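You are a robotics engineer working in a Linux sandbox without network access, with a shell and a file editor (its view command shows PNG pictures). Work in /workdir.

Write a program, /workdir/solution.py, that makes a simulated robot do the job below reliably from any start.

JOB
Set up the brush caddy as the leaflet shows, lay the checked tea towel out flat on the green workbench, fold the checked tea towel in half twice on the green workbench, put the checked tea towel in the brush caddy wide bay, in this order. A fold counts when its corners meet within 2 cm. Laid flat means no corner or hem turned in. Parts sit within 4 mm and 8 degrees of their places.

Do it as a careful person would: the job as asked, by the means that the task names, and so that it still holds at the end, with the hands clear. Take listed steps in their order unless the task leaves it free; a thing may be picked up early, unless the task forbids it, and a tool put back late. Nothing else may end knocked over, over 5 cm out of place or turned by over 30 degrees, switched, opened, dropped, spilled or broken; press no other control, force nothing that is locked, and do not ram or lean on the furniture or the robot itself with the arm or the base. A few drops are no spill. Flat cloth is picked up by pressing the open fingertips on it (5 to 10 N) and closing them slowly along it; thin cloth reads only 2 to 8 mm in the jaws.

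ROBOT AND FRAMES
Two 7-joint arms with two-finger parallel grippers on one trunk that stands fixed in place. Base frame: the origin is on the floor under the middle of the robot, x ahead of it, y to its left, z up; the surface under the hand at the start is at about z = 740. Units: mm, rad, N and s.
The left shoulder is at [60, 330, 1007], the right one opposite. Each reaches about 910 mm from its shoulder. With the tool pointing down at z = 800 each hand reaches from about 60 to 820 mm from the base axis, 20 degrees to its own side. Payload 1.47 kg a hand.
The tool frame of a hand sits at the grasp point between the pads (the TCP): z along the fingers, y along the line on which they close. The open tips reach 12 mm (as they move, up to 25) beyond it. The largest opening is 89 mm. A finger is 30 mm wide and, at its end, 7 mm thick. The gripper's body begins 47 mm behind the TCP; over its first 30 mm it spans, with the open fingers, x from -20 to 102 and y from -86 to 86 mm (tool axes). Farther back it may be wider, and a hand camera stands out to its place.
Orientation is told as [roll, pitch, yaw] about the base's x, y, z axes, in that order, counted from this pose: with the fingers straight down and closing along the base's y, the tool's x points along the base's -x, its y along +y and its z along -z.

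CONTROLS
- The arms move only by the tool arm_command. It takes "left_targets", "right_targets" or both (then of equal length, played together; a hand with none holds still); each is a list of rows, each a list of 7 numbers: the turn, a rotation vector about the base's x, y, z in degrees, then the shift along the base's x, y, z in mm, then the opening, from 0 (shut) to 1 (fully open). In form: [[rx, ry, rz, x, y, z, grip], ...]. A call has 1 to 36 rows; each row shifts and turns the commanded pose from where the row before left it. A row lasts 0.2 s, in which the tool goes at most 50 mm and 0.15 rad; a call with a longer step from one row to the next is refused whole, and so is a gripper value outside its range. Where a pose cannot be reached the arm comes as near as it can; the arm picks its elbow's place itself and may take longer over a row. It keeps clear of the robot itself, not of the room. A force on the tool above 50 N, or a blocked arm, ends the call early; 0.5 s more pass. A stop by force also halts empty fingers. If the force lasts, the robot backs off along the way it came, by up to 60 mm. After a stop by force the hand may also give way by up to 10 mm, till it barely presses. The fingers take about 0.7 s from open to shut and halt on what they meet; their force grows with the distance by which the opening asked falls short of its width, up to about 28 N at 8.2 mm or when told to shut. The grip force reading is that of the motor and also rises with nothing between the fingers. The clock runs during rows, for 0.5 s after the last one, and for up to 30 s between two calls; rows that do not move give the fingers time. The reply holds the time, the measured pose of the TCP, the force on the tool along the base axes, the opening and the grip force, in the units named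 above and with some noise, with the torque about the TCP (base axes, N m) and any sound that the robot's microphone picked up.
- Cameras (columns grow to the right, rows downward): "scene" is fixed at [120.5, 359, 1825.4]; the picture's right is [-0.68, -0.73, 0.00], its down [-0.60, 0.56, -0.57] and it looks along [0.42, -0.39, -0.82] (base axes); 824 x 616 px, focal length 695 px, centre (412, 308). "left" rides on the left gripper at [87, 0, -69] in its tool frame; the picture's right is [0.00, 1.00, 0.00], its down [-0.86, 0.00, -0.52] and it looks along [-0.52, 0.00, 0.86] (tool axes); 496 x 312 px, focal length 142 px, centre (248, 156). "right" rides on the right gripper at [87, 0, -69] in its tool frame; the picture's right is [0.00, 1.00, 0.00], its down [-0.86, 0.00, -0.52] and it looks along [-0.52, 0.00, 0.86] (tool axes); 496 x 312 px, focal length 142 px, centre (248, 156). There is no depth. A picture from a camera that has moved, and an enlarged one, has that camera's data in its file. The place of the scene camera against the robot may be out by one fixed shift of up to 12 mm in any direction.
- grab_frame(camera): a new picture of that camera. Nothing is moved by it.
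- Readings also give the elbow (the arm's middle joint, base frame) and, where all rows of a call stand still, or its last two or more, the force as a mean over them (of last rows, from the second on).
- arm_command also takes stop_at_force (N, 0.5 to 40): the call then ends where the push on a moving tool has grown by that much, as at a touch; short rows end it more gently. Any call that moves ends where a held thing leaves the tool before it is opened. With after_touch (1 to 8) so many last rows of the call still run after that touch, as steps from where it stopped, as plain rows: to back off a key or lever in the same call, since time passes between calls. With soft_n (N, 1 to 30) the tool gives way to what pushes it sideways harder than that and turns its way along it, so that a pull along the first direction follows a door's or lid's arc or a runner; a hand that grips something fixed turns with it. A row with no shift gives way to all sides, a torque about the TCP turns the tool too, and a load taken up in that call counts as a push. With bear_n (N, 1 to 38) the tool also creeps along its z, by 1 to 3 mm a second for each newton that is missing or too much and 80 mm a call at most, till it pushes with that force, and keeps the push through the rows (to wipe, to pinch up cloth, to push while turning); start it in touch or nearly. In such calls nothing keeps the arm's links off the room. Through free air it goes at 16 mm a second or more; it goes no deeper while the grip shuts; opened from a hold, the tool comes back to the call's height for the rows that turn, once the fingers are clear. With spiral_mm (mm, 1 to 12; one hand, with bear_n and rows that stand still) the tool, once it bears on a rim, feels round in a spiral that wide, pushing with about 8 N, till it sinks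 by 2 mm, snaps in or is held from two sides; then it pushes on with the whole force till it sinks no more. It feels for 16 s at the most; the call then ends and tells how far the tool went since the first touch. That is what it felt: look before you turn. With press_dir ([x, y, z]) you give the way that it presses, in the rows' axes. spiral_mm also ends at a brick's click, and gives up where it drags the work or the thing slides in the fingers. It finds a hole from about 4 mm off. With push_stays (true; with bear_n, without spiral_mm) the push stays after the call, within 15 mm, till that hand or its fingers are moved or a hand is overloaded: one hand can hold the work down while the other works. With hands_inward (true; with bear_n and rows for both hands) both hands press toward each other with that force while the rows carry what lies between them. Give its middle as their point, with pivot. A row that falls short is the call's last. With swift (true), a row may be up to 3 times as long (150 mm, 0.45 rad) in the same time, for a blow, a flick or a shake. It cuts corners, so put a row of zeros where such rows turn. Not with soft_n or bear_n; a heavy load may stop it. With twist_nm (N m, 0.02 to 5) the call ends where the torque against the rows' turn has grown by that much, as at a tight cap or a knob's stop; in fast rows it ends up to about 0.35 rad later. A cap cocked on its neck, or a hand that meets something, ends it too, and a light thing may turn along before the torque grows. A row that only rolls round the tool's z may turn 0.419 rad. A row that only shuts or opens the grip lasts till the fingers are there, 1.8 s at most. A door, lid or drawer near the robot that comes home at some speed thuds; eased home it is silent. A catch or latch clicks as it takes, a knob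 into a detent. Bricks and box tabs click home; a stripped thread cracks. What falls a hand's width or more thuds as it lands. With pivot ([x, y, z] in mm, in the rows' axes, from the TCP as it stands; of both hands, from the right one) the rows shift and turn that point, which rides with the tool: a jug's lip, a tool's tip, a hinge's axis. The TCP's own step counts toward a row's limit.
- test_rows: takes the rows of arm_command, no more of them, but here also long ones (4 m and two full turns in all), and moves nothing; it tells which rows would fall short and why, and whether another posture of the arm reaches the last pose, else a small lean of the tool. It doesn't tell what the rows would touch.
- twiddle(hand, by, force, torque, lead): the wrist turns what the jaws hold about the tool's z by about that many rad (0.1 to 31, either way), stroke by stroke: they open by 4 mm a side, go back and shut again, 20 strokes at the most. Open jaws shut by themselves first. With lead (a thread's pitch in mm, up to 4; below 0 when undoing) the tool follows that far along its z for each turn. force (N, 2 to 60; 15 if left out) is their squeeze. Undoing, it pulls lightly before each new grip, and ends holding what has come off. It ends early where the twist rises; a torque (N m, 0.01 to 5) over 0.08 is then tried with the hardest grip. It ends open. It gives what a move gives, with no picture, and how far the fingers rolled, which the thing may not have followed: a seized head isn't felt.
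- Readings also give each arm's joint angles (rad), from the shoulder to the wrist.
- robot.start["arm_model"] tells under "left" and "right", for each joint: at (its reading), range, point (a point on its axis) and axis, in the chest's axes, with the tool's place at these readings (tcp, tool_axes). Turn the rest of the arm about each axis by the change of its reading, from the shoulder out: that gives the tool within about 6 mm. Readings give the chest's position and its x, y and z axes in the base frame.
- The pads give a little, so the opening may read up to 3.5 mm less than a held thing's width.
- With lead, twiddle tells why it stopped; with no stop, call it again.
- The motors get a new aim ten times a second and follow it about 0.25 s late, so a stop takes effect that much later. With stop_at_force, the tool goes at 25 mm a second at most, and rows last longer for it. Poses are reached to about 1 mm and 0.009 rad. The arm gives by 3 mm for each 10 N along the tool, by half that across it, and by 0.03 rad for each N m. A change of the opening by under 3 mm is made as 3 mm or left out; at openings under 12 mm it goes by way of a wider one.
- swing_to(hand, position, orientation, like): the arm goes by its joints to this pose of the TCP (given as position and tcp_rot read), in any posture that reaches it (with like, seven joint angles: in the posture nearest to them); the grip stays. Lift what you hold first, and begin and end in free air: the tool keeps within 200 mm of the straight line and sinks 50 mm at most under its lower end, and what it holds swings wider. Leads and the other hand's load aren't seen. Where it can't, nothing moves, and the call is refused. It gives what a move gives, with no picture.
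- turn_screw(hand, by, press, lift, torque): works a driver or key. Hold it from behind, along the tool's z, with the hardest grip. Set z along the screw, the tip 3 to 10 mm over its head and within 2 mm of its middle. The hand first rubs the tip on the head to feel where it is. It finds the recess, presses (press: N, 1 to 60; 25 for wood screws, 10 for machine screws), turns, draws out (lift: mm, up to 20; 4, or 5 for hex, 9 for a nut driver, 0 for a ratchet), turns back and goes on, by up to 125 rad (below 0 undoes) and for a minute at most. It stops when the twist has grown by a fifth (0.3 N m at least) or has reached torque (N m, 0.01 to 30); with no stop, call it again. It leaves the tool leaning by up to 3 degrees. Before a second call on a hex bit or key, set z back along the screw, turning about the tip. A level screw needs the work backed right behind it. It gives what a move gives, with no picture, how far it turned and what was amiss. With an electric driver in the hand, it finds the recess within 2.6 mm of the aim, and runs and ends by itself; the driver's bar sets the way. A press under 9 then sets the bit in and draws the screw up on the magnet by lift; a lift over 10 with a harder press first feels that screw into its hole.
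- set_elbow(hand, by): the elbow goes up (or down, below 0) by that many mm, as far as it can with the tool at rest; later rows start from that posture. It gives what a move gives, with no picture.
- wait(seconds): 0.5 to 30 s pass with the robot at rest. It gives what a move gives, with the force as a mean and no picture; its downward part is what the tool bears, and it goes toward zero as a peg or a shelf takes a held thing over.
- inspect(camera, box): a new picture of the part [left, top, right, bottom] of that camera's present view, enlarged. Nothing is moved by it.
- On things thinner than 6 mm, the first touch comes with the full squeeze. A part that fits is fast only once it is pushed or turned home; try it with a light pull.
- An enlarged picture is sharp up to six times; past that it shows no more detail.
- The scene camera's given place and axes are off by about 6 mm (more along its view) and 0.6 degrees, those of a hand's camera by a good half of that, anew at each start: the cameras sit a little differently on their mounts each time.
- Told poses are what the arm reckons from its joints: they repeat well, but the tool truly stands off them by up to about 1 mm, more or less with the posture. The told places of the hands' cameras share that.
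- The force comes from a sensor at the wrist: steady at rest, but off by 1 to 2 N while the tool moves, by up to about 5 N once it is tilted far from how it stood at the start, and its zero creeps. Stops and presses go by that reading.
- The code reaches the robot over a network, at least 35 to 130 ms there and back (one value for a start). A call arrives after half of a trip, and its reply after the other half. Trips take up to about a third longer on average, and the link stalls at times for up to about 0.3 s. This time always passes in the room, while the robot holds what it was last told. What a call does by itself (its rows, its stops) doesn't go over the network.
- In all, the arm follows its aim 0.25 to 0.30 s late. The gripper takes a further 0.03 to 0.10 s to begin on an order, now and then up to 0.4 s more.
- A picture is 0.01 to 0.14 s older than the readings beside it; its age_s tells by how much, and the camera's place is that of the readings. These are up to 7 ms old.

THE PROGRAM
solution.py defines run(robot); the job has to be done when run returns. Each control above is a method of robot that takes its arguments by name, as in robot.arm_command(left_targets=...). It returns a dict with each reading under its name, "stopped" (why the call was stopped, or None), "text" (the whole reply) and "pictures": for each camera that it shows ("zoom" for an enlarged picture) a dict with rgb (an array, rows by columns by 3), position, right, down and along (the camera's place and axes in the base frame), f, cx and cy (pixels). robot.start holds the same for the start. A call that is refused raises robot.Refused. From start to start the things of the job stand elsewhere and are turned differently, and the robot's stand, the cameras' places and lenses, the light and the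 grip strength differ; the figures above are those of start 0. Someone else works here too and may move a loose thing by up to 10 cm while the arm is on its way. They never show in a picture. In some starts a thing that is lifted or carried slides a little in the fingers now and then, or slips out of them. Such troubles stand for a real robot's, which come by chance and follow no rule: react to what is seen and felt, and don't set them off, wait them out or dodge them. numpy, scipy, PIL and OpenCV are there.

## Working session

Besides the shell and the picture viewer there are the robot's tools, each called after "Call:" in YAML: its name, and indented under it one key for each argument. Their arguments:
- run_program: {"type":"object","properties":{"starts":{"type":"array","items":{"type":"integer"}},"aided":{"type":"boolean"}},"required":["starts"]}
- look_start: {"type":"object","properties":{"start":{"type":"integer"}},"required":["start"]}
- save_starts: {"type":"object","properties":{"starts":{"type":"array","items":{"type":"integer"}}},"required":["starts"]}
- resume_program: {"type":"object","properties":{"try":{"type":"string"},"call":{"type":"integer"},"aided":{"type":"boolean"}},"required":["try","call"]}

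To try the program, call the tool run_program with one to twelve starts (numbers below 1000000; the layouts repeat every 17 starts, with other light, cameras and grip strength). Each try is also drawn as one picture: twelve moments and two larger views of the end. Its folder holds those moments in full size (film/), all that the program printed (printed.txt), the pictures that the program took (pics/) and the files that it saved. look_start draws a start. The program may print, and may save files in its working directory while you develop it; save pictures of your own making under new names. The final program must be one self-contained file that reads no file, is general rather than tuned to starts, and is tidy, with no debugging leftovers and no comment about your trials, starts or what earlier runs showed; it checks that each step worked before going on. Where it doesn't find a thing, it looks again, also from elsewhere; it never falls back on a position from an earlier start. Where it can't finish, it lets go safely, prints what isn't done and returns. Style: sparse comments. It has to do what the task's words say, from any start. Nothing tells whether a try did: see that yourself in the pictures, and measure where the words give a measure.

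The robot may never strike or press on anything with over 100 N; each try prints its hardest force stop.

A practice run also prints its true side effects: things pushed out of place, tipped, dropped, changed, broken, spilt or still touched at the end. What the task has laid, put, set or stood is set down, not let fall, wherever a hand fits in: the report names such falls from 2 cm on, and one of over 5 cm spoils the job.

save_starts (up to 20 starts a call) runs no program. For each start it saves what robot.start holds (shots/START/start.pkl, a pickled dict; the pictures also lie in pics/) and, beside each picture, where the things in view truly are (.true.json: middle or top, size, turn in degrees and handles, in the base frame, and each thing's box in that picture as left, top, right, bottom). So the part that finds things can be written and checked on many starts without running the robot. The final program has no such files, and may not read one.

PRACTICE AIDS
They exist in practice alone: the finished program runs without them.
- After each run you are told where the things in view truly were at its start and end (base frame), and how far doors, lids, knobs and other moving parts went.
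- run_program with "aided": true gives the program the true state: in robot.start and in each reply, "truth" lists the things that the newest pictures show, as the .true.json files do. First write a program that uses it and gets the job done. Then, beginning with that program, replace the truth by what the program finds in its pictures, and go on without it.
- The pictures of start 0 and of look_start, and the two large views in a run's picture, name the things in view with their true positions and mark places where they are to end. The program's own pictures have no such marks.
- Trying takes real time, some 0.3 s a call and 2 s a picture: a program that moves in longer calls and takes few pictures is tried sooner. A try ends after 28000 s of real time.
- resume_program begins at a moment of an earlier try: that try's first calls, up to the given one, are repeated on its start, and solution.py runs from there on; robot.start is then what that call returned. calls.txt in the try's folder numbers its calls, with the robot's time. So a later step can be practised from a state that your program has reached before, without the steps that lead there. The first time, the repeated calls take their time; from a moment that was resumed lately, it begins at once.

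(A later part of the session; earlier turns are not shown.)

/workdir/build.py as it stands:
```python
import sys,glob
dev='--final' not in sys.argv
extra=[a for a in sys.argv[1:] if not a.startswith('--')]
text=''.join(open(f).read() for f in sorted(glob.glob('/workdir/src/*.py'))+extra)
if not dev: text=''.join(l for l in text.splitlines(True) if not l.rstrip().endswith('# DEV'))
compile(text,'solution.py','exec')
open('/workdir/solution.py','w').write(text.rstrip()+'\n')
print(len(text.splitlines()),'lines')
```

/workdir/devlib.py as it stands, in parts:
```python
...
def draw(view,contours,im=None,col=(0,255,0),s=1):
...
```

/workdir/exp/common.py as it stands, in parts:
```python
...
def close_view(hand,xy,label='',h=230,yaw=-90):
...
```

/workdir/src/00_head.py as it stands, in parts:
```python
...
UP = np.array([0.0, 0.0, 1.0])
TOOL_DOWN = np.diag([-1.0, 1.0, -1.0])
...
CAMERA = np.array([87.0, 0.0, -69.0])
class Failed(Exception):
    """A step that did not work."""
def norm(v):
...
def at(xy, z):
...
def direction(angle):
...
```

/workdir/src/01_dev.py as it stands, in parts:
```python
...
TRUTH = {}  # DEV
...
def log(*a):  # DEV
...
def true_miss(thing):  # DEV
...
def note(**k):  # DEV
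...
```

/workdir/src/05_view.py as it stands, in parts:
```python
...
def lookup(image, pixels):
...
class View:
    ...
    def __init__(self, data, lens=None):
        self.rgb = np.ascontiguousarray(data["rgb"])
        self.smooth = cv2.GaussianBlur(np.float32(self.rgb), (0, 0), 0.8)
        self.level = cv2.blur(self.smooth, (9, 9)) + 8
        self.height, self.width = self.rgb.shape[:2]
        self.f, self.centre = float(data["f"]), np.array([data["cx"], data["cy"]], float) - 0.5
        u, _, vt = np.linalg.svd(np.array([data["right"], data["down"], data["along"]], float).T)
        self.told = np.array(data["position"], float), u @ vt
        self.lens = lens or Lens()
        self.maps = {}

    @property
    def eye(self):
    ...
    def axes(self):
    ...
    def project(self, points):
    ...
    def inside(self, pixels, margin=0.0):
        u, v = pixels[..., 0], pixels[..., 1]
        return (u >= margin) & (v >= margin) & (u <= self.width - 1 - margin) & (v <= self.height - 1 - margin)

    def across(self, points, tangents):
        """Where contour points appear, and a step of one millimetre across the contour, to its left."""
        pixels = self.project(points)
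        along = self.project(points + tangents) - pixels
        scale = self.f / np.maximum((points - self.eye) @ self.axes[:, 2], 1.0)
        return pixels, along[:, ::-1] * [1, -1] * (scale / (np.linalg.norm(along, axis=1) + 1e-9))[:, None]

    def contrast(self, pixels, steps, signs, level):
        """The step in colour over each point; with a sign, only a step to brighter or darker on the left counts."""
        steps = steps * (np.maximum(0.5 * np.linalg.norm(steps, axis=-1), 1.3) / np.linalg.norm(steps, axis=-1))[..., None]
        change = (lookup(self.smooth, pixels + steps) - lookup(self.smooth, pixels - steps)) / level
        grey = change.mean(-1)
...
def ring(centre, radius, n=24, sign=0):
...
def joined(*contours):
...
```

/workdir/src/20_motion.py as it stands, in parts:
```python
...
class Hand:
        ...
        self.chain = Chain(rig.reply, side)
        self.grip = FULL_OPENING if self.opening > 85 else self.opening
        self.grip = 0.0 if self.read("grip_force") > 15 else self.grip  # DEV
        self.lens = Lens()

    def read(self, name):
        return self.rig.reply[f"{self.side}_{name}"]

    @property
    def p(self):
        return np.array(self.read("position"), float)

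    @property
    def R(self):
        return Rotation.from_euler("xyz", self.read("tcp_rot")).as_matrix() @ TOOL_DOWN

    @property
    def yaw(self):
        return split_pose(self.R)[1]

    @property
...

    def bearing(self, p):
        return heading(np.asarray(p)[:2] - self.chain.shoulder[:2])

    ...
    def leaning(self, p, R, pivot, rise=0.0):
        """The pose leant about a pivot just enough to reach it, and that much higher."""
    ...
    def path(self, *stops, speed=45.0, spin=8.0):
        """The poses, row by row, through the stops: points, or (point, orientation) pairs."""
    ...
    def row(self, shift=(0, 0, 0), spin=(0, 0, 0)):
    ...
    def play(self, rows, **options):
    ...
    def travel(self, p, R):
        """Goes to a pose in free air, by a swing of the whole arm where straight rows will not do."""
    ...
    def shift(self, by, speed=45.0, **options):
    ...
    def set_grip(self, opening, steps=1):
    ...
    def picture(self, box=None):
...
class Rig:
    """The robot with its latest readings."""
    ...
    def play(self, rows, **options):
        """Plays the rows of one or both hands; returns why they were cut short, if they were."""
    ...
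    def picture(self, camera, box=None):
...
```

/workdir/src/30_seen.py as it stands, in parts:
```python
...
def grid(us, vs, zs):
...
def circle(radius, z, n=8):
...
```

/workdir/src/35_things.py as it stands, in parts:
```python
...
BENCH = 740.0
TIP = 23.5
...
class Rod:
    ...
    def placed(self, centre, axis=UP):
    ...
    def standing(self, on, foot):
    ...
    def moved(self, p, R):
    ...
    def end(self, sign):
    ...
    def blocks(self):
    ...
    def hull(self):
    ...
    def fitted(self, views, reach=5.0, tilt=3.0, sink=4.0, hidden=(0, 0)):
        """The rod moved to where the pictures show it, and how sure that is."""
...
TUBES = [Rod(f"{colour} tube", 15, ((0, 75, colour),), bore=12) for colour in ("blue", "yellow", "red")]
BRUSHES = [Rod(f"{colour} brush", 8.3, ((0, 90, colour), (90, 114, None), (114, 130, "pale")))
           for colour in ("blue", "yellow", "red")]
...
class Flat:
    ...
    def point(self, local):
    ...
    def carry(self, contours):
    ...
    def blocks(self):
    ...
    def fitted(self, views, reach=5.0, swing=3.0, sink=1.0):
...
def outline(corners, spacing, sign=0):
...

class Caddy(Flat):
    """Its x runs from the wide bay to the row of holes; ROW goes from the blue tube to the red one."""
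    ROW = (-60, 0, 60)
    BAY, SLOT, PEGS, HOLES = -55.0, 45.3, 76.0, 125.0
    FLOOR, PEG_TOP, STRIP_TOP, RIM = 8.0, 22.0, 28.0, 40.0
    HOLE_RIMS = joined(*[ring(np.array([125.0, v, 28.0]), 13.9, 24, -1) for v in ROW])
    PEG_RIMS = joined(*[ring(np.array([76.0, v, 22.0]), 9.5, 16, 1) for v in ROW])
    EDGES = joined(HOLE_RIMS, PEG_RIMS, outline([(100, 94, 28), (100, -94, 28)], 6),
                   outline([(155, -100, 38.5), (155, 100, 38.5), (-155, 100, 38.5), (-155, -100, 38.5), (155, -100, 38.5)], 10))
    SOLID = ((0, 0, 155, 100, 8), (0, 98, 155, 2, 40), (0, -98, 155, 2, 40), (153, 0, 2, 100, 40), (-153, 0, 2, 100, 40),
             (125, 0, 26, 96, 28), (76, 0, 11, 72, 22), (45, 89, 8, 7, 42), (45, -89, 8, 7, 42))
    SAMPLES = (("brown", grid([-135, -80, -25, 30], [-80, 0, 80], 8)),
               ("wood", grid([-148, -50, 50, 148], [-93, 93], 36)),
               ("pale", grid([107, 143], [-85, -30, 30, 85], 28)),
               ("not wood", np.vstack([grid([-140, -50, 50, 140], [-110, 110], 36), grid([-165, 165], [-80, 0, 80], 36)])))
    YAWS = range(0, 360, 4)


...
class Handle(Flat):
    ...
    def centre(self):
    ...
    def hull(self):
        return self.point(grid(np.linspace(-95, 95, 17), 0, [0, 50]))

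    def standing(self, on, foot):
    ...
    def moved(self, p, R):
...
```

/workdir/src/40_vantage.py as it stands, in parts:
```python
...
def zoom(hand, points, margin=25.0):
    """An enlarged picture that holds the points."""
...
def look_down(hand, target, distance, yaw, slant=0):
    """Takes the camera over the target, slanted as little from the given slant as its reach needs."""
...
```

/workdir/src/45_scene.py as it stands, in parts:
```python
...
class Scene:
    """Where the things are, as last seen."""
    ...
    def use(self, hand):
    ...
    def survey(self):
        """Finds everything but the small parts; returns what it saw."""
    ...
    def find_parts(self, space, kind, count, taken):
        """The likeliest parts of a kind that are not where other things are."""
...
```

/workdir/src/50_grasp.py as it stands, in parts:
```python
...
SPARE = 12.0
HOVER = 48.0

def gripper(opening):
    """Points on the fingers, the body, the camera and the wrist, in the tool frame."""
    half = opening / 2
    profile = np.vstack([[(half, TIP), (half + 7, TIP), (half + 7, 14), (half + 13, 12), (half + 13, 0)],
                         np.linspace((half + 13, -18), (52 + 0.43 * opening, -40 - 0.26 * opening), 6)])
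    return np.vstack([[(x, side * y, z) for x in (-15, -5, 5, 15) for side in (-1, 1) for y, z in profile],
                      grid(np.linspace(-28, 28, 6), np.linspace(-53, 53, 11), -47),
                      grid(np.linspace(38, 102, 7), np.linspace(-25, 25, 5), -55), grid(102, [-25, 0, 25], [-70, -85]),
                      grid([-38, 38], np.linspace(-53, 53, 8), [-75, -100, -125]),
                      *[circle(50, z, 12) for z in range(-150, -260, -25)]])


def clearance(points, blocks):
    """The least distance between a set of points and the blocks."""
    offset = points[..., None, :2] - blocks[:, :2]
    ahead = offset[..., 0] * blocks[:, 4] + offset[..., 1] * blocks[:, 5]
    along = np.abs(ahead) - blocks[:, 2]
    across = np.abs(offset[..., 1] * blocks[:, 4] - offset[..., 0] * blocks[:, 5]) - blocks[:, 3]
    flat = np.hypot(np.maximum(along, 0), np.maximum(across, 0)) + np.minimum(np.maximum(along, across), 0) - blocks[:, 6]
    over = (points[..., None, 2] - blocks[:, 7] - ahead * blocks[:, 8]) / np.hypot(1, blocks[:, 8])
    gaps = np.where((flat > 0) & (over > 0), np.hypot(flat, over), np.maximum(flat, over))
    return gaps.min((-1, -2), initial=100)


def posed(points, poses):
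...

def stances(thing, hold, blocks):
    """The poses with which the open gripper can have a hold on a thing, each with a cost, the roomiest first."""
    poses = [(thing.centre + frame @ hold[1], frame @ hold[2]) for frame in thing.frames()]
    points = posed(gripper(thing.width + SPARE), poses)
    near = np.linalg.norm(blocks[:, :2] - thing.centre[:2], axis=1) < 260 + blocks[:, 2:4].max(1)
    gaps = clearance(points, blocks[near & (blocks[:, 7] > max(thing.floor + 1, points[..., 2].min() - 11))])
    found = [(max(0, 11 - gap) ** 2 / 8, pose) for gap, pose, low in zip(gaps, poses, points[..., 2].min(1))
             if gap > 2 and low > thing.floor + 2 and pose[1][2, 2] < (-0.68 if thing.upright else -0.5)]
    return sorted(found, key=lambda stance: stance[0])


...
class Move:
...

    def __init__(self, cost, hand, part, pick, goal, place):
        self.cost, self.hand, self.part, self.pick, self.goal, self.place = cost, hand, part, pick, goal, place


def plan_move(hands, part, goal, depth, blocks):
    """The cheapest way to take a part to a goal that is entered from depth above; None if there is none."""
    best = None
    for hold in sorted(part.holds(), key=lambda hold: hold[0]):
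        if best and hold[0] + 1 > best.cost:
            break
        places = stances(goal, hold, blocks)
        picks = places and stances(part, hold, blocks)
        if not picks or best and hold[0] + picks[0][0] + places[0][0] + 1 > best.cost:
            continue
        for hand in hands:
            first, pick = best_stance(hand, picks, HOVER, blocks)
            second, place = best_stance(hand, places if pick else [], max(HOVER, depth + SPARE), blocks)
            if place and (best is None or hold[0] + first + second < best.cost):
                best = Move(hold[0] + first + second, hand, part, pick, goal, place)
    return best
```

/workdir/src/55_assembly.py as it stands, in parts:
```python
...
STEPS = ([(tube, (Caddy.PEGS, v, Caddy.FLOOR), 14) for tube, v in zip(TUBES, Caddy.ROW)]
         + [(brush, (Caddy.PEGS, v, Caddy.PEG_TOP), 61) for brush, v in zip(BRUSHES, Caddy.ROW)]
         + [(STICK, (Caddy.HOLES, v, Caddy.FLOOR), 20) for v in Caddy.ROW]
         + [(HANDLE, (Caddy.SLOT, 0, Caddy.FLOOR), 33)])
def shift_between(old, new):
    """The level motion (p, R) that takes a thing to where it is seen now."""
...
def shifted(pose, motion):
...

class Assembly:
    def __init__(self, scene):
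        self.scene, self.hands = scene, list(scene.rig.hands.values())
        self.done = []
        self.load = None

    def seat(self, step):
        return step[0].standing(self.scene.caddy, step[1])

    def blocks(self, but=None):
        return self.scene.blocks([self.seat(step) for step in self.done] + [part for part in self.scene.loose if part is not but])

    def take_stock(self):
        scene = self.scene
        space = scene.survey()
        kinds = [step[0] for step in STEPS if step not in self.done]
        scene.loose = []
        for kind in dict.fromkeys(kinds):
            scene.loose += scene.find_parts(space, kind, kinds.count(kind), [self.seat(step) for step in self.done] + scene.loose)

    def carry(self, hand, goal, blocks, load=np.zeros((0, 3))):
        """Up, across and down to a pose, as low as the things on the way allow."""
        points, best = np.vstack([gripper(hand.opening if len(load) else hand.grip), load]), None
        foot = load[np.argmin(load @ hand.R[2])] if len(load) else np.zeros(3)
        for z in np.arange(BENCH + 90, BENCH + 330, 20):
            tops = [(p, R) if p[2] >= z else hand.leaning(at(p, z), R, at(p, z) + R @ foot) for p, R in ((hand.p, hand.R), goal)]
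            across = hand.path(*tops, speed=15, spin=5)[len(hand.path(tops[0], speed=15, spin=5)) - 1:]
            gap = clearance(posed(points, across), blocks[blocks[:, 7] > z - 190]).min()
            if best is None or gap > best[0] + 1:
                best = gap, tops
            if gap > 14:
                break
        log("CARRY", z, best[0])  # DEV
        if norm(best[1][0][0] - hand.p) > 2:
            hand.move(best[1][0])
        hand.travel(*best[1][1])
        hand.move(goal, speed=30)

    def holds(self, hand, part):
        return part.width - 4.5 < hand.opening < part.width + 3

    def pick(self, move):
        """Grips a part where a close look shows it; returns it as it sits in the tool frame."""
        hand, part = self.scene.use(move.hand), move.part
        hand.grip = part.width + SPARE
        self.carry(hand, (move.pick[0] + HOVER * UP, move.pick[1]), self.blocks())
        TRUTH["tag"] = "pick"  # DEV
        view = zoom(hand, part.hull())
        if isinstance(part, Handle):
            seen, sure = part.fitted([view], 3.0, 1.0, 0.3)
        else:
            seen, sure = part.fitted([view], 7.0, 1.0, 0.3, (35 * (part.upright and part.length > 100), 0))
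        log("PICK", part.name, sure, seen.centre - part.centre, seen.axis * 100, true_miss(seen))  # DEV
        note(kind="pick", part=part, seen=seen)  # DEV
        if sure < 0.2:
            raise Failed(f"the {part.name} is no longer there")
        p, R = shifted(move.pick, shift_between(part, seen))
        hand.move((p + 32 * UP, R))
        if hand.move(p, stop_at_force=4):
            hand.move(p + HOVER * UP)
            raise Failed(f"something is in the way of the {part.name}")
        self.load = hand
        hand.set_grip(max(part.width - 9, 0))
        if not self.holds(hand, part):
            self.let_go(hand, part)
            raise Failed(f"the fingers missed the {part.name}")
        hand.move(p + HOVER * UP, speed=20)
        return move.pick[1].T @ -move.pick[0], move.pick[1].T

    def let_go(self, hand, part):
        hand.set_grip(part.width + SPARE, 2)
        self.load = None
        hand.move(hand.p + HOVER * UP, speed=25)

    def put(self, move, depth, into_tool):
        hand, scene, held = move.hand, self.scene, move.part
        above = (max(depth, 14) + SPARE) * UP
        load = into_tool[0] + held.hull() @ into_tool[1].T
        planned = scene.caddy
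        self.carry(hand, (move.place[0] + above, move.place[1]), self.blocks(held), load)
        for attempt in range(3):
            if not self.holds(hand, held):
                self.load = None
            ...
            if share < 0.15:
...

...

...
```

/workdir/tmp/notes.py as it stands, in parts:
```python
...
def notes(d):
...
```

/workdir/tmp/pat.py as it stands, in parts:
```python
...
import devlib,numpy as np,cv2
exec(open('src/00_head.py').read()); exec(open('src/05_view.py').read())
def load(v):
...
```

```bash
cd /workdir && cat tmp/notes.py devlib.py; grep -h "PICK\|CHECK\|PUT" runs/028_*/log.txt | awk '{print $1,$2,$3,$4}' | sort | awk '{k=$1" "$2" "$3; if ($3 ~ /^[0-9]/) {k=$1" "$2; v=$3} else v=$4; a[k]=a[k]" "v} END{for(k in a) print k, a[k]}' | sort
```

```text
import sys,pickle,time,glob; sys.path.insert(0,'/workdir')
import devlib
g=devlib.source(); globals().update(g)
def rebuild(d):
    if not isinstance(d,dict): return d
    if 'bands' in d:
        r=[k for k in TUBES+BRUSHES+[STICK] if k.name==d['name']][0]; return r.placed(d['centre'],d['axis'])
    if 'xy' in d: return d
def notes(d):
    out=[]
    with open(d+'/notes.pkl','rb') as f:
        while True:
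            try: out.append(pickle.load(f))
            except EOFError: break
    vs=devlib.views(d); casts={}
    for s in ('left','right'): casts[s]=bench_cast([devlib.load(g,v) for v in vs[:13] if v['camera']==s and v['tag']=='wide'])
    for o in out:
        v=vs[o['n']-1]; o['v']=v; view=devlib.load(g,v); view.lens.cast=casts[v['camera']]; o['view']=view
        for k in list(o):
            if isinstance(o[k],dict) and k!='v':
                x=rebuild(o[k])
                if isinstance(x,dict): x=(Caddy if k in('caddy','before') else Handle)(*x['xy'],x['yaw'],x['rise'])
                o[k]=x
    return out
def shape(t,view,hidden=(0,0)):
    return t.contours(view,hidden,t) if isinstance(t,Rod) else t.carry(t.EDGES)
import pickle,glob,os
def views(d):
    out=[]
    with open(d+'/views.pkl','rb') as f:
        while True:
            try: out.append(pickle.load(f))
            except EOFError: break
    files=sorted(glob.glob(d+'/pics/*.png'))
    files=[f for f in files if not os.path.basename(f).startswith('000_')]
    if len(files)==len(out):
        for v,f in zip(out,files): v['file']=f
    return out
import numpy as np,cv2
def source(*names):
    g={}
    for f in sorted(glob.glob('/workdir/src/*.py')):
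        if '01_dev' in f: continue
        exec(compile(open(f).read(),f,'exec'),g)
    g['log']=lambda *a:None
    return g
def load(g,v,mount=None):
    d=dict(v['data']); d['rgb']=cv2.imread(v['file'])[...,::-1]
    if mount is None and v.get('mount') is not None:
        mount=g['Lens'](); mount.error=v['mount'].copy()
    return g['View'](d,mount)
def things(n):
    import json
    T={}
    for f in glob.glob(f'/workdir/shots/{n%17}/pics/*.true.json'):
        for t in json.load(open(f))['things']: T[t['name']]=t
    return T
def survey_dirs():
    return sorted(glob.glob('/workdir/runs/02[45]_*'))
def truth(d):
    import json
    return json.load(open(d+'/truth.json'))
def draw(view,contours,im=None,col=(0,255,0),s=1):
    if im is None: im=cv2.resize(view.rgb[...,::-1],None,fx=s,fy=s,interpolation=cv2.INTER_CUBIC).copy()
    for p in view.project(contours[0]): cv2.circle(im,tuple(int(round(a)) for a in (p+0.5)*s-0.5),1,col,-1)
    return im
CHECK blue brush  0.17 0.61 0.72
CHECK blue tube  0.91 0.94 0.98
CHECK handle  0.71 0.87
CHECK paste stick  0.71 0.72 0.74 0.83 0.86 0.88 0.9 0.9
CHECK red brush  0.16 0.49 0.55
CHECK red tube  0.73 0.98 0.99
CHECK yellow brush  0.34 0.61 0.65
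CHECK yellow tube  0.95 0.96 0.99
PICK blue brush  0.31 0.6 0.64
PICK blue tube  0.85 0.96 0.99 1.0
PICK handle  0.76 0.8
PICK paste stick  0.18 0.58 0.64 0.67 0.67 0.73 0.8 0.83 0.86
PICK red brush  0.31 0.5 0.58
PICK red tube  0.91 0.95 0.98
PICK yellow brush  0.38 0.6 0.62
PICK yellow tube  0.68 0.98 0.99
PUT blue brush  0.47 0.48 0.5
PUT blue tube  0.4 0.54 0.56
PUT handle  0.22 0.26 0.32
PUT paste stick  0.25 0.32 0.37 0.38 0.39 0.39 0.46 0.51
PUT red brush  0.48 0.5 0.51
PUT red tube  0.3 0.39 0.44
PUT yellow brush  0.25 0.47 0.55
PUT yellow tube  0.46 0.48 0.56
```

```bash
cd /workdir && python3 - <<'E'
import re
def sub(f,a,b,n=1):
    s=open(f).read(); assert s.count(a)>=1,(f,a); open(f,'w').write(s.replace(a,b) if n==0 else s.replace(a,b,n))
# views
sub('src/05_view.py','''        self.maps = {}

''','''        self.maps, self.hidden = {}, None

''')
sub('src/05_view.py','''        u, v = pixels[..., 0], pixels[..., 1]
        return (u >= margin) & (v >= margin) & (u <= self.width - 1 - margin) & (v <= self.height - 1 - margin)
''','''        u, v = pixels[..., 0], pixels[..., 1]
        framed = (u >= margin) & (v >= margin) & (u <= self.width - 1 - margin) & (v <= self.height - 1 - margin)
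        return framed if self.hidden is None else framed & (lookup(self.hidden, pixels) == 0)

    def without(self, bodies):
        """The view less what is behind the bodies, each a convex set of points."""
        view = copy.copy(self)
        view.hidden = np.zeros((self.height, self.width), np.uint8) if self.hidden is None else self.hidden.copy()
        for points in bodies:
            ahead = points[(points - self.eye) @ self.axes[:, 2] > 15]
            if len(ahead) > 2:
                cv2.fillConvexPoly(view.hidden, cv2.convexHull(np.int32(self.project(ahead))), 1)
        return view
''')
# things
sub('src/35_things.py','''(114, 130, "pale")''','''(114, 130, "wood")''')
s=open('src/35_things.py').read()
a=s.index('class Caddy(Flat):'); b=s.index('    YAWS = range(0, 360, 4)')
s=s[:a]+'''def rectangle(us, vs, z, spacing, sign=0):
    (a, b), (c, d) = sorted(us), sorted(vs)
    return outline([(a, c, z), (b, c, z), (b, d, z), (a, d, z), (a, c, z)], spacing, sign)


class Caddy(Flat):
    """Its x runs from the wide bay to the row of holes; ROW goes from the blue tube to the red one."""
    ROW = (-60, 0, 60)
    BAY, SLOT, PEGS, HOLES = -55.0, 46.0, 76.0, 125.0
    FLOOR, PEG_TOP, RIM = 8.0, 22.0, 30.0
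    HOLE_RIMS = joined(*[ring(np.array([125.0, v, 28.0]), 13.9, 24, -1) for v in ROW])
    PEG_RIMS = joined(*[ring(np.array([76.0, v, 22.0]), 9.5, 16, 1) for v in ROW])
    EDGES = joined(HOLE_RIMS, PEG_RIMS, rectangle((104, 150), (-95, 95), 28, 6, 1), rectangle((-155, 155), (-100, 100), 29, 8),
                   *[rectangle(46 + a * np.array([4.4, 7.7]), b * np.array([81.4, 95.6]), 41, 4, 1)
                     for a in (-1, 1) for b in (-1, 1)])
    SOLID = ((0, 0, 155, 100, 8), (0, 98, 155, 2, 31), (0, -98, 155, 2, 31), (153, 0, 2, 100, 31), (-153, 0, 2, 100, 31),
             (125, 0, 26, 96, 28), (76, 0, 11, 72, 22), (46, 89, 8, 7, 42), (46, -89, 8, 7, 42))
    SAMPLES = (("brown", grid([-135, -80, -25, 30], [-80, 0, 80], 8)),
               ("wood", grid([-148, -50, 50, 148], [-93, 93], 28)),
               ("pale", grid([109, 143], [-85, -30, 30, 85], 28)),
               ("not wood", np.vstack([grid([-140, -50, 50, 140], [-110, 110], 28), grid([-165, 165], [-80, 0, 80], 28)])))
'''+s[b:]
s=s.replace("return self.point(grid(np.linspace(-95, 95, 17), 0, [0, 50]))",
            "return self.point(np.vstack([grid(np.linspace(-95, 95, 17), [-3, 3], [0, 50]), grid([-50, 50], [-3, 3], 90)]))")
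open('src/35_things.py','w').write(s)
s=open('src/50_grasp.py').read()
a=s.index('def gripper(opening):'); b=s.index('def clearance(')
s=s[:a]+'''def gripper_parts(opening):
    """Points on the two fingers, on the body and wrist, and on the camera, in the tool frame."""
    half = opening / 2
    profile = np.vstack([[(half, TIP), (half + 7, TIP), (half + 7, 14), (half + 13, 12), (half + 13, 0)],
                         np.linspace((half + 13, -18), (52 + 0.43 * opening, -40 - 0.26 * opening), 6)])
    fingers = [np.array([(x, side * y, z) for x in (-15, -5, 5, 15) for y, z in profile]) for side in (-1, 1)]
    across = np.linspace(-53, 53, 10)
    body = np.vstack([grid(np.linspace(-28, 28, 6), across, -47), grid([-31, 31], across, -59),
                      grid([-38, 38], across, np.arange(-71, -140, -13)), *[circle(50, z, 20) for z in range(-150, -250, -16)]])
    camera = np.vstack([grid(np.linspace(38, 102, 7), np.linspace(-25, 25, 5), -55), grid(102, [-25, -12, 0, 12, 25], [-70, -85])])
    return *fingers, body, camera


def gripper(opening):
    return np.vstack(gripper_parts(opening))


def own_fingers(hand):
    """What of the gripper stands in its camera's way."""
    *fingers, body, _ = gripper_parts(hand.opening)
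    return [hand.p + points @ hand.R.T for points in (*fingers, body[body[:, 2] > -60])]


'''+s[b:]
s=s.replace('''    found = [(max(0, 11 - gap) ** 2 / 8, pose) for gap, pose, low in zip(gaps, poses, points[..., 2].min(1))
''','''    eyes = posed(CAMERA[None], poses) + HOVER * UP
    sights = clearance(eyes + (thing.centre + (thing.centre[2] - thing.floor) / 2 * UP - eyes) * np.linspace(0.2, 0.9, 12)[:, None],
                       blocks[near]) if picking else np.full(len(poses), 100)
    found = [(max(0, 11 - gap) ** 2 / 8 + 4 * (sight < 3), pose)
             for gap, sight, pose, low in zip(gaps, sights, poses, points[..., 2].min(1))
''').replace("def stances(thing, hold, blocks):","def stances(thing, hold, blocks, picking=False):").replace("stances(part, hold, blocks)","stances(part, hold, blocks, True)")
open('src/50_grasp.py','w').write(s)
E
cat > tmp/n2.py <<'E'
import sys; sys.path.insert(0,'/workdir/tmp')
from notes import *
import types
ims=[]
for d in sorted(glob.glob('/workdir/runs/028_*')):
    done=[]
    for o in notes(d):
        st=o['v']['state']; s=o['v']['camera']
        h=types.SimpleNamespace(p=np.array(st[s+'_position']),R=Rotation.from_euler('xyz',st[s+'_tcp_rot']).as_matrix()@TOOL_DOWN,opening=st[s+'_opening'])
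        view=o['view'].without(own_fingers(h))
        if o['kind']=='put':
            view=view.without([o['nominal'].hull()]+[t.hull() for t in done])
            c,q=o['before'].fitted([view],3,1,.3)
            print('put',o['nominal'].name,round(q,2),(c.xy-o['caddy'].xy).round(1),round(c.yaw,2))
            if o['nominal'].name in('handle','red brush','blue tube'):
                im=devlib.draw(view,c.carry(c.EDGES)); im[view.hidden>0]//=2; ims.append(im)
        if o['kind']=='check':
            t=o['seat']; done.append(t)
            if 'brush' in t.name: print('check',t.name,round(t.fitted([view],3,4,4,(61,0))[1],2))
        if o['kind']=='pick':
            t=o['part']
            if 'brush' in t.name: print('pick',t.name,round(t.fitted([view],7,1,.3,(35,0))[1],2))
ims=ims[:9]+[ims[0]*0]*(9-len(ims))
cv2.imwrite('/workdir/tmp/m.png',np.vstack([np.hstack(ims[i:i+3]) for i in (0,3,6)]))
E
python3 tmp/n2.py
```

```text
put blue tube 0.62 [-0.   0.1] 87.26
put yellow tube 0.92 [1.8 0.3] 87.04
put red tube 0.97 [ 0.2 -0.1] 87.04
pick blue brush 0.41
put blue brush 0.88 [-0.  0.] 86.99
check blue brush 0.46
pick yellow brush 0.48
put yellow brush 0.9 [2.1 1.2] 87.12
check yellow brush 0.52
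pick red brush 0.44
put red brush 1.01 [-0.4 -0. ] 86.97
check red brush 0.39
put paste stick 0.95 [0.8 0.2] 87.09
put paste stick 0.9 [0.7 0.2] 87.06
put paste stick 0.64 [0.  0.1] 86.94
put handle 0.36 [7.2 0.2] 86.98
put handle 0.23 [-4.  -1.9] 86.26
put blue tube 0.87 [ 0.4 -0.1] 271.35
put yellow tube 0.84 [ 1.6 -0.1] 271.74
put red tube 0.69 [-2.  -0.5] 272.19
pick blue brush 0.64
put blue brush 0.99 [0.1 0. ] 271.19
check blue brush 0.65
pick yellow brush 0.67
put yellow brush 1.0 [ 1.3 -0. ] 271.12
check yellow brush 0.67
pick red brush 0.57
put red brush 0.9 [-0.9 -0.3] 271.37
check red brush 0.61
put paste stick 0.9 [-0.6 -0.1] 271.19
put paste stick 0.86 [0.2 0.4] 271.31
put paste stick 0.89 [ 0.3 -0.2] 271.34
put handle 0.22 [ 0.4 -0.1] 271.1
put blue tube 0.93 [0.4 0.1] 273.95
put yellow tube 0.93 [0.1 0. ] 273.86
put red tube 0.64 [-2.4 -1.1] 273.55
pick blue brush 0.68
put blue brush 0.98 [-0.1  0. ] 273.48
check blue brush 0.82
pick yellow brush 0.68
put yellow brush 1.01 [-0.1  0. ] 273.51
check yellow brush 0.79
pick red brush 0.59
put red brush 0.89 [-1.3 -0.4] 273.47
check red brush 0.67
put paste stick 0.88 [-0.   0.7] 273.51
put paste stick 0.86 [0.3 0.3] 273.42
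```

View /workdir/tmp/m.png

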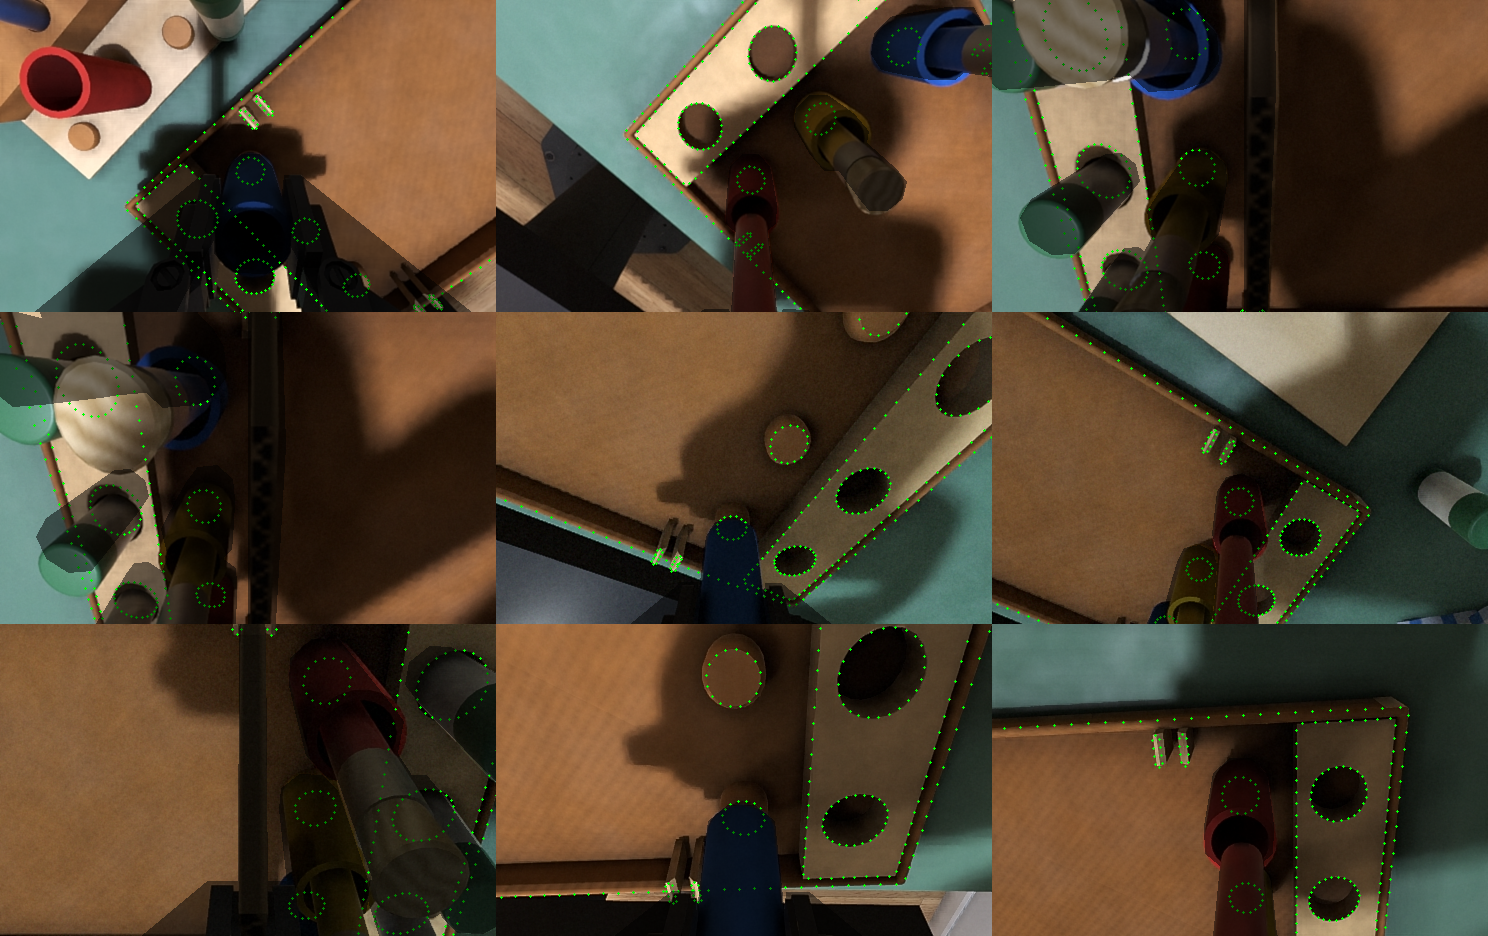

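```bash
cd /workdir && python3 - <<'E'
s=open('src/55_assembly.py').read()
a=s.index('class Assembly:')
s=s[:a]+'''class Assembly:
    def __init__(self, scene):
        self.scene, self.hands = scene, list(scene.rig.hands.values())
        self.done = []
        self.load = None
        self.unseen = None

    def seat(self, step):
        return step[0].standing(self.scene.caddy, step[1])

    def parts(self, but=None):
        return [self.seat(step) for step in self.done if step is not but] + [part for part in self.scene.loose if part is not but]

    def blocks(self, but=None):
        return self.scene.blocks(self.parts(but))

    def clear_view(self, view, thing, but):
        """The view less the other parts that stand in front of a thing."""
        distance = norm((thing.centre - view.eye)[:2])
        return view.without([part.hull() for part in self.parts(but) if 8 < norm((part.centre - thing.centre)[:2])
                             and norm((part.centre - view.eye)[:2]) < distance + 10])

    def take_stock(self):
        scene = self.scene
        space = scene.survey()
        kinds = [step[0] for step in STEPS if step not in self.done]
        scene.loose = []
        for kind in dict.fromkeys(kinds):
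            scene.loose += scene.find_parts(space, kind, kinds.count(kind), self.parts())

    def carry(self, hand, goal, blocks, load=np.zeros((0, 3))):
        """Up, across and down to a pose, as low as the things on the way allow."""
        points, best = np.vstack([gripper(hand.opening if len(load) else hand.grip), load]), None
        foot = load[np.argmin(load @ hand.R[2])] if len(load) else np.zeros(3)
        for z in np.arange(BENCH + 110, BENCH + 330, 20):
            tops = [(p, R) if p[2] >= z else hand.leaning(at(p, z), R, at(p, z) + R @ foot) for p, R in ((hand.p, hand.R), goal)]
            across = hand.path(*tops, speed=15, spin=5)[len(hand.path(tops[0], speed=15, spin=5)) - 1:]
            gap = clearance(posed(points, across), blocks[blocks[:, 7] > z - 190]).min()
            if best is None or gap > best[0] + 1:
                best = gap, tops
            if gap > 14:
                break
        log("CARRY", z, best[0])  # DEV
        if norm(best[1][0][0] - hand.p) > 2:
            hand.move(best[1][0])
        hand.travel(*best[1][1])
        hand.move(goal, speed=30)

    def holds(self, hand, part):
        return part.width - 4.5 < hand.opening < part.width + 3

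    def pick(self, move):
        """Grips a part where a close look shows it."""
        hand, part = self.scene.use(move.hand), move.part
        hand.grip = part.width + SPARE
        self.carry(hand, (move.pick[0] + HOVER * UP, move.pick[1]), self.blocks())
        TRUTH["tag"] = "pick"  # DEV
        view = self.clear_view(close_view(hand, part.hull()), part, part)
        if isinstance(part, Handle):
            seen, sure = part.fitted([view], 3.0, 1.0, 0.3)
        else:
            seen, sure = part.fitted([view], 7.0, 1.0, 0.3, (35 * (part.upright and part.length > 100), 0))
        log("PICK", part.name, sure, seen.centre - part.centre, seen.axis * 100, true_miss(seen))  # DEV
        note(kind="pick", part=part, seen=seen)  # DEV
        if sure < 0.2:
            if self.unseen is None or norm(self.unseen - part.centre) > 5:
                self.unseen = part.centre
                raise Failed(f"the {part.name} is no longer there")
            seen = part
        p, R = shifted(move.pick, shift_between(part, seen))
        hand.move((p + 32 * UP, R))
        if hand.move(p, stop_at_force=4):
            hand.move(p + HOVER * UP)
            raise Failed(f"something is in the way of the {part.name}")
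        hand.set_grip(max(part.width - 9, 0))
        if not self.holds(hand, part):
            self.let_go(hand, part)
            raise Failed(f"the fingers missed the {part.name}")
        self.load = move, (p, R)
        hand.move(p + HOVER * UP, speed=20)

    def let_go(self, hand, part):
        hand.set_grip(part.width + SPARE, 2)
        self.load = None
        hand.move(hand.p + HOVER * UP, speed=25)

    def put_back(self):
        move, (p, R) = self.load
        if self.holds(move.hand, move.part):
            self.carry(move.hand, (p + HOVER * UP, R), self.blocks(move.part), move.load())
            move.hand.move(p - 3 * UP, stop_at_force=3)
        self.let_go(move.hand, move.part)

    def pass_rim(self, hand, p):
        """Eases the handle past the rim; where an end lands on it, tries again a little toward the other end."""
        along = at(direction(self.scene.caddy.yaw + 90), 0)
        for attempt in range(1, 7):
            zero = hand.moment
            if not hand.move(at(hand.p, p[2] + Caddy.RIM - Caddy.FLOOR - 5), speed=1.5, stop_at_force=2.5):
                return
            lever = np.cross(UP, hand.moment - zero) @ along
            log("RIM", hand.p - p, hand.moment - zero, lever)  # DEV
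            if hand.p[2] - p[2] > Caddy.RIM - Caddy.FLOOR + 5:
                hand.shift(4 * UP + np.cross(UP, along) * 1.5 * attempt * (-1) ** attempt)
            else:
                hand.shift(4 * UP - along * (np.sign(lever) if abs(lever) > 0.03 else 0.8 * attempt * (-1) ** attempt))

    def put(self, move, depth):
        hand, scene, held = move.hand, self.scene, move.part
        above = (max(depth, 14) + SPARE) * UP
        planned = scene.caddy
        self.carry(hand, (move.place[0] + above, move.place[1]), self.blocks(held), move.load())
        for attempt in range(3):
            if not self.holds(hand, held):
                raise Failed(f"the {held.name} slipped out")
            TRUTH["tag"] = "put"  # DEV
            spot = move.goal.hull() * [1, 1, 0] + (BENCH + 25) * UP
            view = close_view(hand, spot, 65).without([hand.p + move.load() @ hand.R.T] + [p.hull() for p in self.parts(held)])
            caddy, share = scene.caddy.fitted([view], 3.0, 0.6, 0.3)
            nominal = held.moved(move.pick[1].T @ -move.pick[0], move.pick[1].T).moved(hand.p, hand.R)  # DEV
            log("PUT", held.name, share, caddy.xy - scene.caddy.xy, caddy.yaw - scene.caddy.yaw, true_miss(nominal))  # DEV
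            note(kind="put", caddy=caddy, before=scene.caddy, nominal=nominal)  # DEV
            if share < 0.3:
                raise Failed("the caddy is no longer there")
            scene.caddy = caddy
            p, R = shifted(move.place, shift_between(planned, caddy))
            hand.move((p + (depth + 5) * UP, R))
            if isinstance(held, Handle):
                self.pass_rim(hand, p)
            hand.move(at(hand.p, p[2] - 6), stop_at_force=7 if depth else 3)
            log("SHORT", hand.p - p)  # DEV
            if depth and hand.p[2] - p[2] > min(depth / 3, 6):
                hand.play([hand.row()] * 3, bear_n=9, spiral_mm=4, press_dir=[0, 0, -1])
                log("SPIRAL", hand.p - p)  # DEV
            if hand.p[2] - p[2] < min(depth / 3 + 6, 8):
                self.let_go(hand, held)
                return move.goal.moved(*shift_between(planned, caddy))
            hand.move(at(hand.p, p[2]) + above)
        raise Failed(f"the {held.name} does not go in")

    def moves(self, part, step):
        """A way to its seat: straight there, or else by way of the bay, where it can be gripped anew."""
        caddy, blocks, seat, depth = self.scene.caddy, self.blocks(part), self.seat(step), step[2]
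        direct = plan_move(self.hands, part, seat, depth, blocks)
        if direct or isinstance(part, Handle):
            return direct and (direct.cost, direct, depth)
        middle = caddy.point([Caddy.BAY, 0, Caddy.FLOOR])
        rests = [part.placed(middle + part.length / 2 * UP)]
        for yaw in (180, 270, 90, 225, 135) if not part.upright else ():
            axis = at(direction(caddy.yaw + yaw), 0)
            rests.append(part.placed(middle + part.radius * UP - (70 - part.length / 2) * axis, axis))
        for rest in rests:
            first = plan_move(self.hands, part, rest, 0, blocks)
            second = first and plan_move(self.hands, rest, seat, depth, blocks)
            if second:
                return 10 + first.cost + second.cost, first, 0
        return None

    def seated(self, views, step):
        seat = self.seat(step)
        views = [self.clear_view(view, seat, step) for view in views]
        if isinstance(seat, Handle):
            seen, sure = seat.fitted(views, 2.0, 1.0, 4.0)
        else:
            seen, sure = seat.fitted(views, 3.0, 4.0, 4.0, (step[2] * (not seat.bore), 0))
        log("CHECK", seat.name, sure, seen.centre - seat.centre, seen.axis * 100, true_miss(seat))  # DEV
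        note(kind="check", seat=seat, seen=seen)  # DEV
        return sure > 0.2 and norm(seen.centre - seat.centre) < 7 and abs(seen.centre[2] - seat.centre[2]) < 4

    def look_over(self, steps):
        """Keeps as done those of the steps whose parts are seen in their seats."""
        scene, views = self.scene, []
        hand, target = scene.use(scene.rig.right), scene.caddy.point([85, 0, 70])
        TRUTH["tag"] = "over"  # DEV
        for ahead in (-60, 90):
            look_down(hand, target + at(direction(scene.caddy.yaw) * ahead, 0), 300, hand.bearing(target) + 180)
            views.append(close_view(hand, scene.caddy.point(grid([30, 155], [-100, 100], [8, 120])), 10))
        self.done = steps
        scene.caddy = scene.caddy.fitted([view.without([part.hull() for part in self.parts()]) for view in views], 4.0, 1.5, 0.5)[0]
        self.done = [step for step in steps if self.seated(views, step)]

    def do(self, step):
        scene = self.scene
        for _ in range(3):
            ways = [way for way in (self.moves(part, step) for part in scene.loose if part.name == step[0].name) if way]
            if not ways:
                raise Failed(f"no {step[0].name} is in sight and in reach")
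            _, move, depth = min(ways, key=lambda way: way[0])
            log("MOVE", step[0].name, move.hand.side, move.cost, depth)  # DEV
            self.pick(move)
            rest = self.put(move, depth)
            scene.loose.remove(move.part)
            if depth:
                self.done.append(step)
                TRUTH["tag"] = "check"  # DEV
                if not self.seated([close_view(move.hand, self.seat(step).hull())], step):
                    self.look_over(self.done)
                if step not in self.done:
                    raise Failed(f"the {step[0].name} does not sit right")
                return
            scene.loose.append(rest)
        raise Failed(f"the {step[0].name} cannot be brought to its place")

    def run(self):
        """Returns the names of the parts that are not in place."""
        for _ in range(12):
            try:
                if self.load:
                    self.put_back()
                self.take_stock()
                for step in STEPS:
                    if step not in self.done:
                        self.do(step)
                self.look_over(self.done)
                if len(self.done) == len(STEPS):
                    break
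            except Failed as trouble:
                log("TROUBLE", trouble)  # DEV
                print(f"Looking again: {trouble}.")
        return [step[0].name for step in STEPS if step not in self.done]


'''
open('src/55_assembly.py','w').write(s)
def sub(f,a,b,n=1):
    s=open(f).read(); assert s.count(a)>=1,(f,a); open(f,'w').write(s.replace(a,b) if n==0 else s.replace(a,b,n))
sub('src/50_grasp.py','''def own_fingers(hand):
    """What of the gripper stands in its camera's way."""
    *fingers, body, _ = gripper_parts(hand.opening)
    return [hand.p + points @ hand.R.T for points in (*fingers, body[body[:, 2] > -60])]
''','''def close_view(hand, points, margin=25.0):
    """An enlarged picture that holds the points, less what the gripper itself hides."""
    *fingers, body, _ = gripper_parts(hand.opening)
    own = [finger[finger[:, 2] > -35] for finger in fingers] + [body[body[:, 2] > -60]]
    return zoom(hand, points, margin).without([hand.p + part @ hand.R.T for part in own])
''')
sub('src/50_grasp.py','''part, pick, goal, place

''','''part, pick, goal, place

    def load(self):
        """Points on the held part, in the tool frame."""
        return (self.part.hull() - self.pick[0]) @ self.pick[1]

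''')
sub('src/20_motion.py','''    def bearing(self, p):''','''    @property
    def moment(self):
        return np.array(self.read("moment"), float)

    def bearing(self, p):''')
E
cat > exp/a1.py <<'E'
def run(robot):
    rig=Rig(robot); S=Scene(rig); A=Assembly(S)
    try: print("LEFT", A.run())
    except Exception as e:
        import traceback
        print("FAILED",repr(e)); log("FAILED",repr(e)); log(traceback.format_exc())
    rig.picture('scene')
E
python3 build.py exp/a1.py && cat mock.py | head -60 && time python3 mock.py runs/027_start0 loose; grep -v "^   \." tmp/mock/log.txt | tail -30
```

```text
1820 lines
"""Replays the survey pictures of a run on a kinematic robot, to catch exceptions."""
import sys,os,pickle,re; sys.path.insert(0,'/workdir')
import devlib,numpy as np,cv2
from scipy.spatial.transform import Rotation
d=os.path.abspath(sys.argv[1]); n=int(d.split('start')[-1])%17
os.makedirs('/workdir/tmp/mock',exist_ok=True); os.chdir('/workdir/tmp/mock')
for f in os.listdir('.'): os.remove(f)
src=open('/workdir/solution.py').read()
if 'loose' in sys.argv:
    src=src.replace('if sure < 0.2:','if False:').replace('if share < 0.15:','if False:').replace('return sure > 0.15 and','return True or').replace('return part.width - 4.5 <','return True or 0 <')
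g={}; exec(compile(src,'solution.py','exec'),g)
class Robot:
    class Refused(Exception): pass
    def __init__(s):
        s.start=pickle.load(open(f'/workdir/shots/{n}/start.pkl','rb')); s.r=dict(s.start); s.V=devlib.views(d); s.k=0
        s.ch={h:g['Chain'](s.start,h) for h in('left','right')}
    def out(s,**k):
        s.r['text']=''; s.r['stopped']=None; return dict(s.r,**k)
    def set(s,h,p,R):
        q=s.ch[h].posture(p,R)
        if q is None: print('UNREACHABLE',h,p.round()); return False
        s.r[h+'_joint angles']=q; s.r[h+'_position']=p; s.r[h+'_tcp_rot']=Rotation.from_matrix(R@g['TOOL_DOWN']).as_euler('xyz'); return True
    def arm_command(s,**k):
        for h in('left','right'):
            rows=k.get(h+'_targets')
            if not rows: continue
            assert 1<=len(rows)<=36
            p=np.array(s.r[h+'_position'],float); R=Rotation.from_euler('xyz',s.r[h+'_tcp_rot']).as_matrix()@g['TOOL_DOWN']
            for r in rows:
                m=3 if k.get('swift') else 1
                assert np.linalg.norm(r[3:6])<=50*m and np.radians(np.linalg.norm(r[:3]))<=0.15*m and 0<=r[6]<=1,r
                p=p+r[3:6]; R=Rotation.from_rotvec(np.radians(r[:3])).as_matrix()@R
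            s.set(h,p,R); s.r[h+'_opening']=max(rows[-1][6]*88.8,2)
        s.r['clock']+=0.2*len(rows or k['left_targets'])+0.5
        return s.out()
    def swing_to(s,hand,position,orientation,like): s.set(hand,np.array(position),Rotation.from_euler('xyz',orientation).as_matrix()@g['TOOL_DOWN']); return s.out()
    def set_elbow(s,**k): return s.out()
    def wait(s,**k): return s.out()
    def pic(s,name):
        v=s.V[min(s.k,len(s.V)-1)]; s.k+=1
        return s.out(pictures={name:dict(v['data'],rgb=cv2.imread(v['file'])[...,::-1])},truth=v['truth'])
    def grab_frame(s,camera): return s.pic(camera)
    def inspect(s,camera,box): return s.pic('zoom')
g['run'](Robot())
Looking again: the blue tube does not sit right.
Looking again: no blue tube is in sight and in reach.
Looking again: no blue tube is in sight and in reach.
Looking again: no blue tube is in sight and in reach.
Looking again: no blue tube is in sight and in reach.
Looking again: no blue tube is in sight and in reach.
Looking again: no blue tube is in sight and in reach.
Looking again: no blue tube is in sight and in reach.
Looking again: no blue tube is in sight and in reach.
Looking again: no blue tube is in sight and in reach.
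Looking again: no blue tube is in sight and in reach.
Looking again: no blue tube is in sight and in reach.
LEFT ['blue tube', 'yellow tube', 'red tube', 'blue brush', 'yellow brush', 'red brush', 'paste stick', 'paste stick', 'paste stick', 'handle']
FIND Caddy 0.23 0.38 [375.1, -56.8] 265.69
PART yellow brush 0.3 [380.4, -162.8, 799.1] [1.6, -1.7, 100.0] miss [-210.6, -237.8, -11.9] tilt 0 yaw -89.0
PART red brush 0.67 [371.4, -139.4, 802.8] [-1.1, -1.9, 100.0] miss [-221.6, -114.4, -8.2] tilt 0 yaw -89.0
FIND Handle 0.33 0.17 [282.0, -90.2] 146.88
TROUBLE no blue tube is in sight and in reach
FIND Caddy 0.23 0.38 [375.1, -56.8] 265.69
PART yellow brush 0.3 [380.4, -162.8, 799.1] [1.6, -1.7, 100.0] miss [-210.6, -237.8, -11.9] tilt 0 yaw -89.0
PART red brush 0.67 [371.4, -139.4, 802.8] [-1.1, -1.9, 100.0] miss [-221.6, -114.4, -8.2] tilt 0 yaw -89.0
FIND Handle 0.33 0.17 [282.0, -90.2] 146.88
TROUBLE no blue tube is in sight and in reach
FIND Caddy 0.23 0.38 [375.1, -56.8] 265.69
PART yellow brush 0.3 [380.4, -162.8, 799.1] [1.6, -1.7, 100.0] miss [-210.6, -237.8, -11.9] tilt 0 yaw -89.0
PART red brush 0.67 [371.4, -139.4, 802.8] [-1.1, -1.9, 100.0] miss [-221.6, -114.4, -8.2] tilt 0 yaw -89.0
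FIND Handle 0.33 0.17 [282.0, -90.2] 146.88
TROUBLE no blue tube is in sight and in reach
FIND Caddy 0.23 0.38 [375.1, -56.8] 265.69
PART yellow brush 0.3 [380.4, -162.8, 799.1] [1.6, -1.7, 100.0] miss [-210.6, -237.8, -11.9] tilt 0 yaw -89.0
PART red brush 0.67 [371.4, -139.4, 802.8] [-1.1, -1.9, 100.0] miss [-221.6, -114.4, -8.2] tilt 0 yaw -89.0
FIND Handle 0.33 0.17 [282.0, -90.2] 146.88
TROUBLE no blue tube is in sight and in reach
FIND Caddy 0.23 0.38 [375.1, -56.8] 265.69
PART yellow brush 0.3 [380.4, -162.8, 799.1] [1.6, -1.7, 100.0] miss [-210.6, -237.8, -11.9] tilt 0 yaw -89.0
PART red brush 0.67 [371.4, -139.4, 802.8] [-1.1, -1.9, 100.0] miss [-221.6, -114.4, -8.2] tilt 0 yaw -89.0
FIND Handle 0.33 0.17 [282.0, -90.2] 146.88
TROUBLE no blue tube is in sight and in reach
FIND Caddy 0.23 0.38 [375.1, -56.8] 265.69
PART yellow brush 0.3 [380.4, -162.8, 799.1] [1.6, -1.7, 100.0] miss [-210.6, -237.8, -11.9] tilt 0 yaw -89.0
PART red brush 0.67 [371.4, -139.4, 802.8] [-1.1, -1.9, 100.0] miss [-221.6, -114.4, -8.2] tilt 0 yaw -89.0
FIND Handle 0.33 0.17 [282.0, -90.2] 146.88
TROUBLE no blue tube is in sight and in reach
real	1m36.242s
user	1m36.251s
sys	0m0.452s
```

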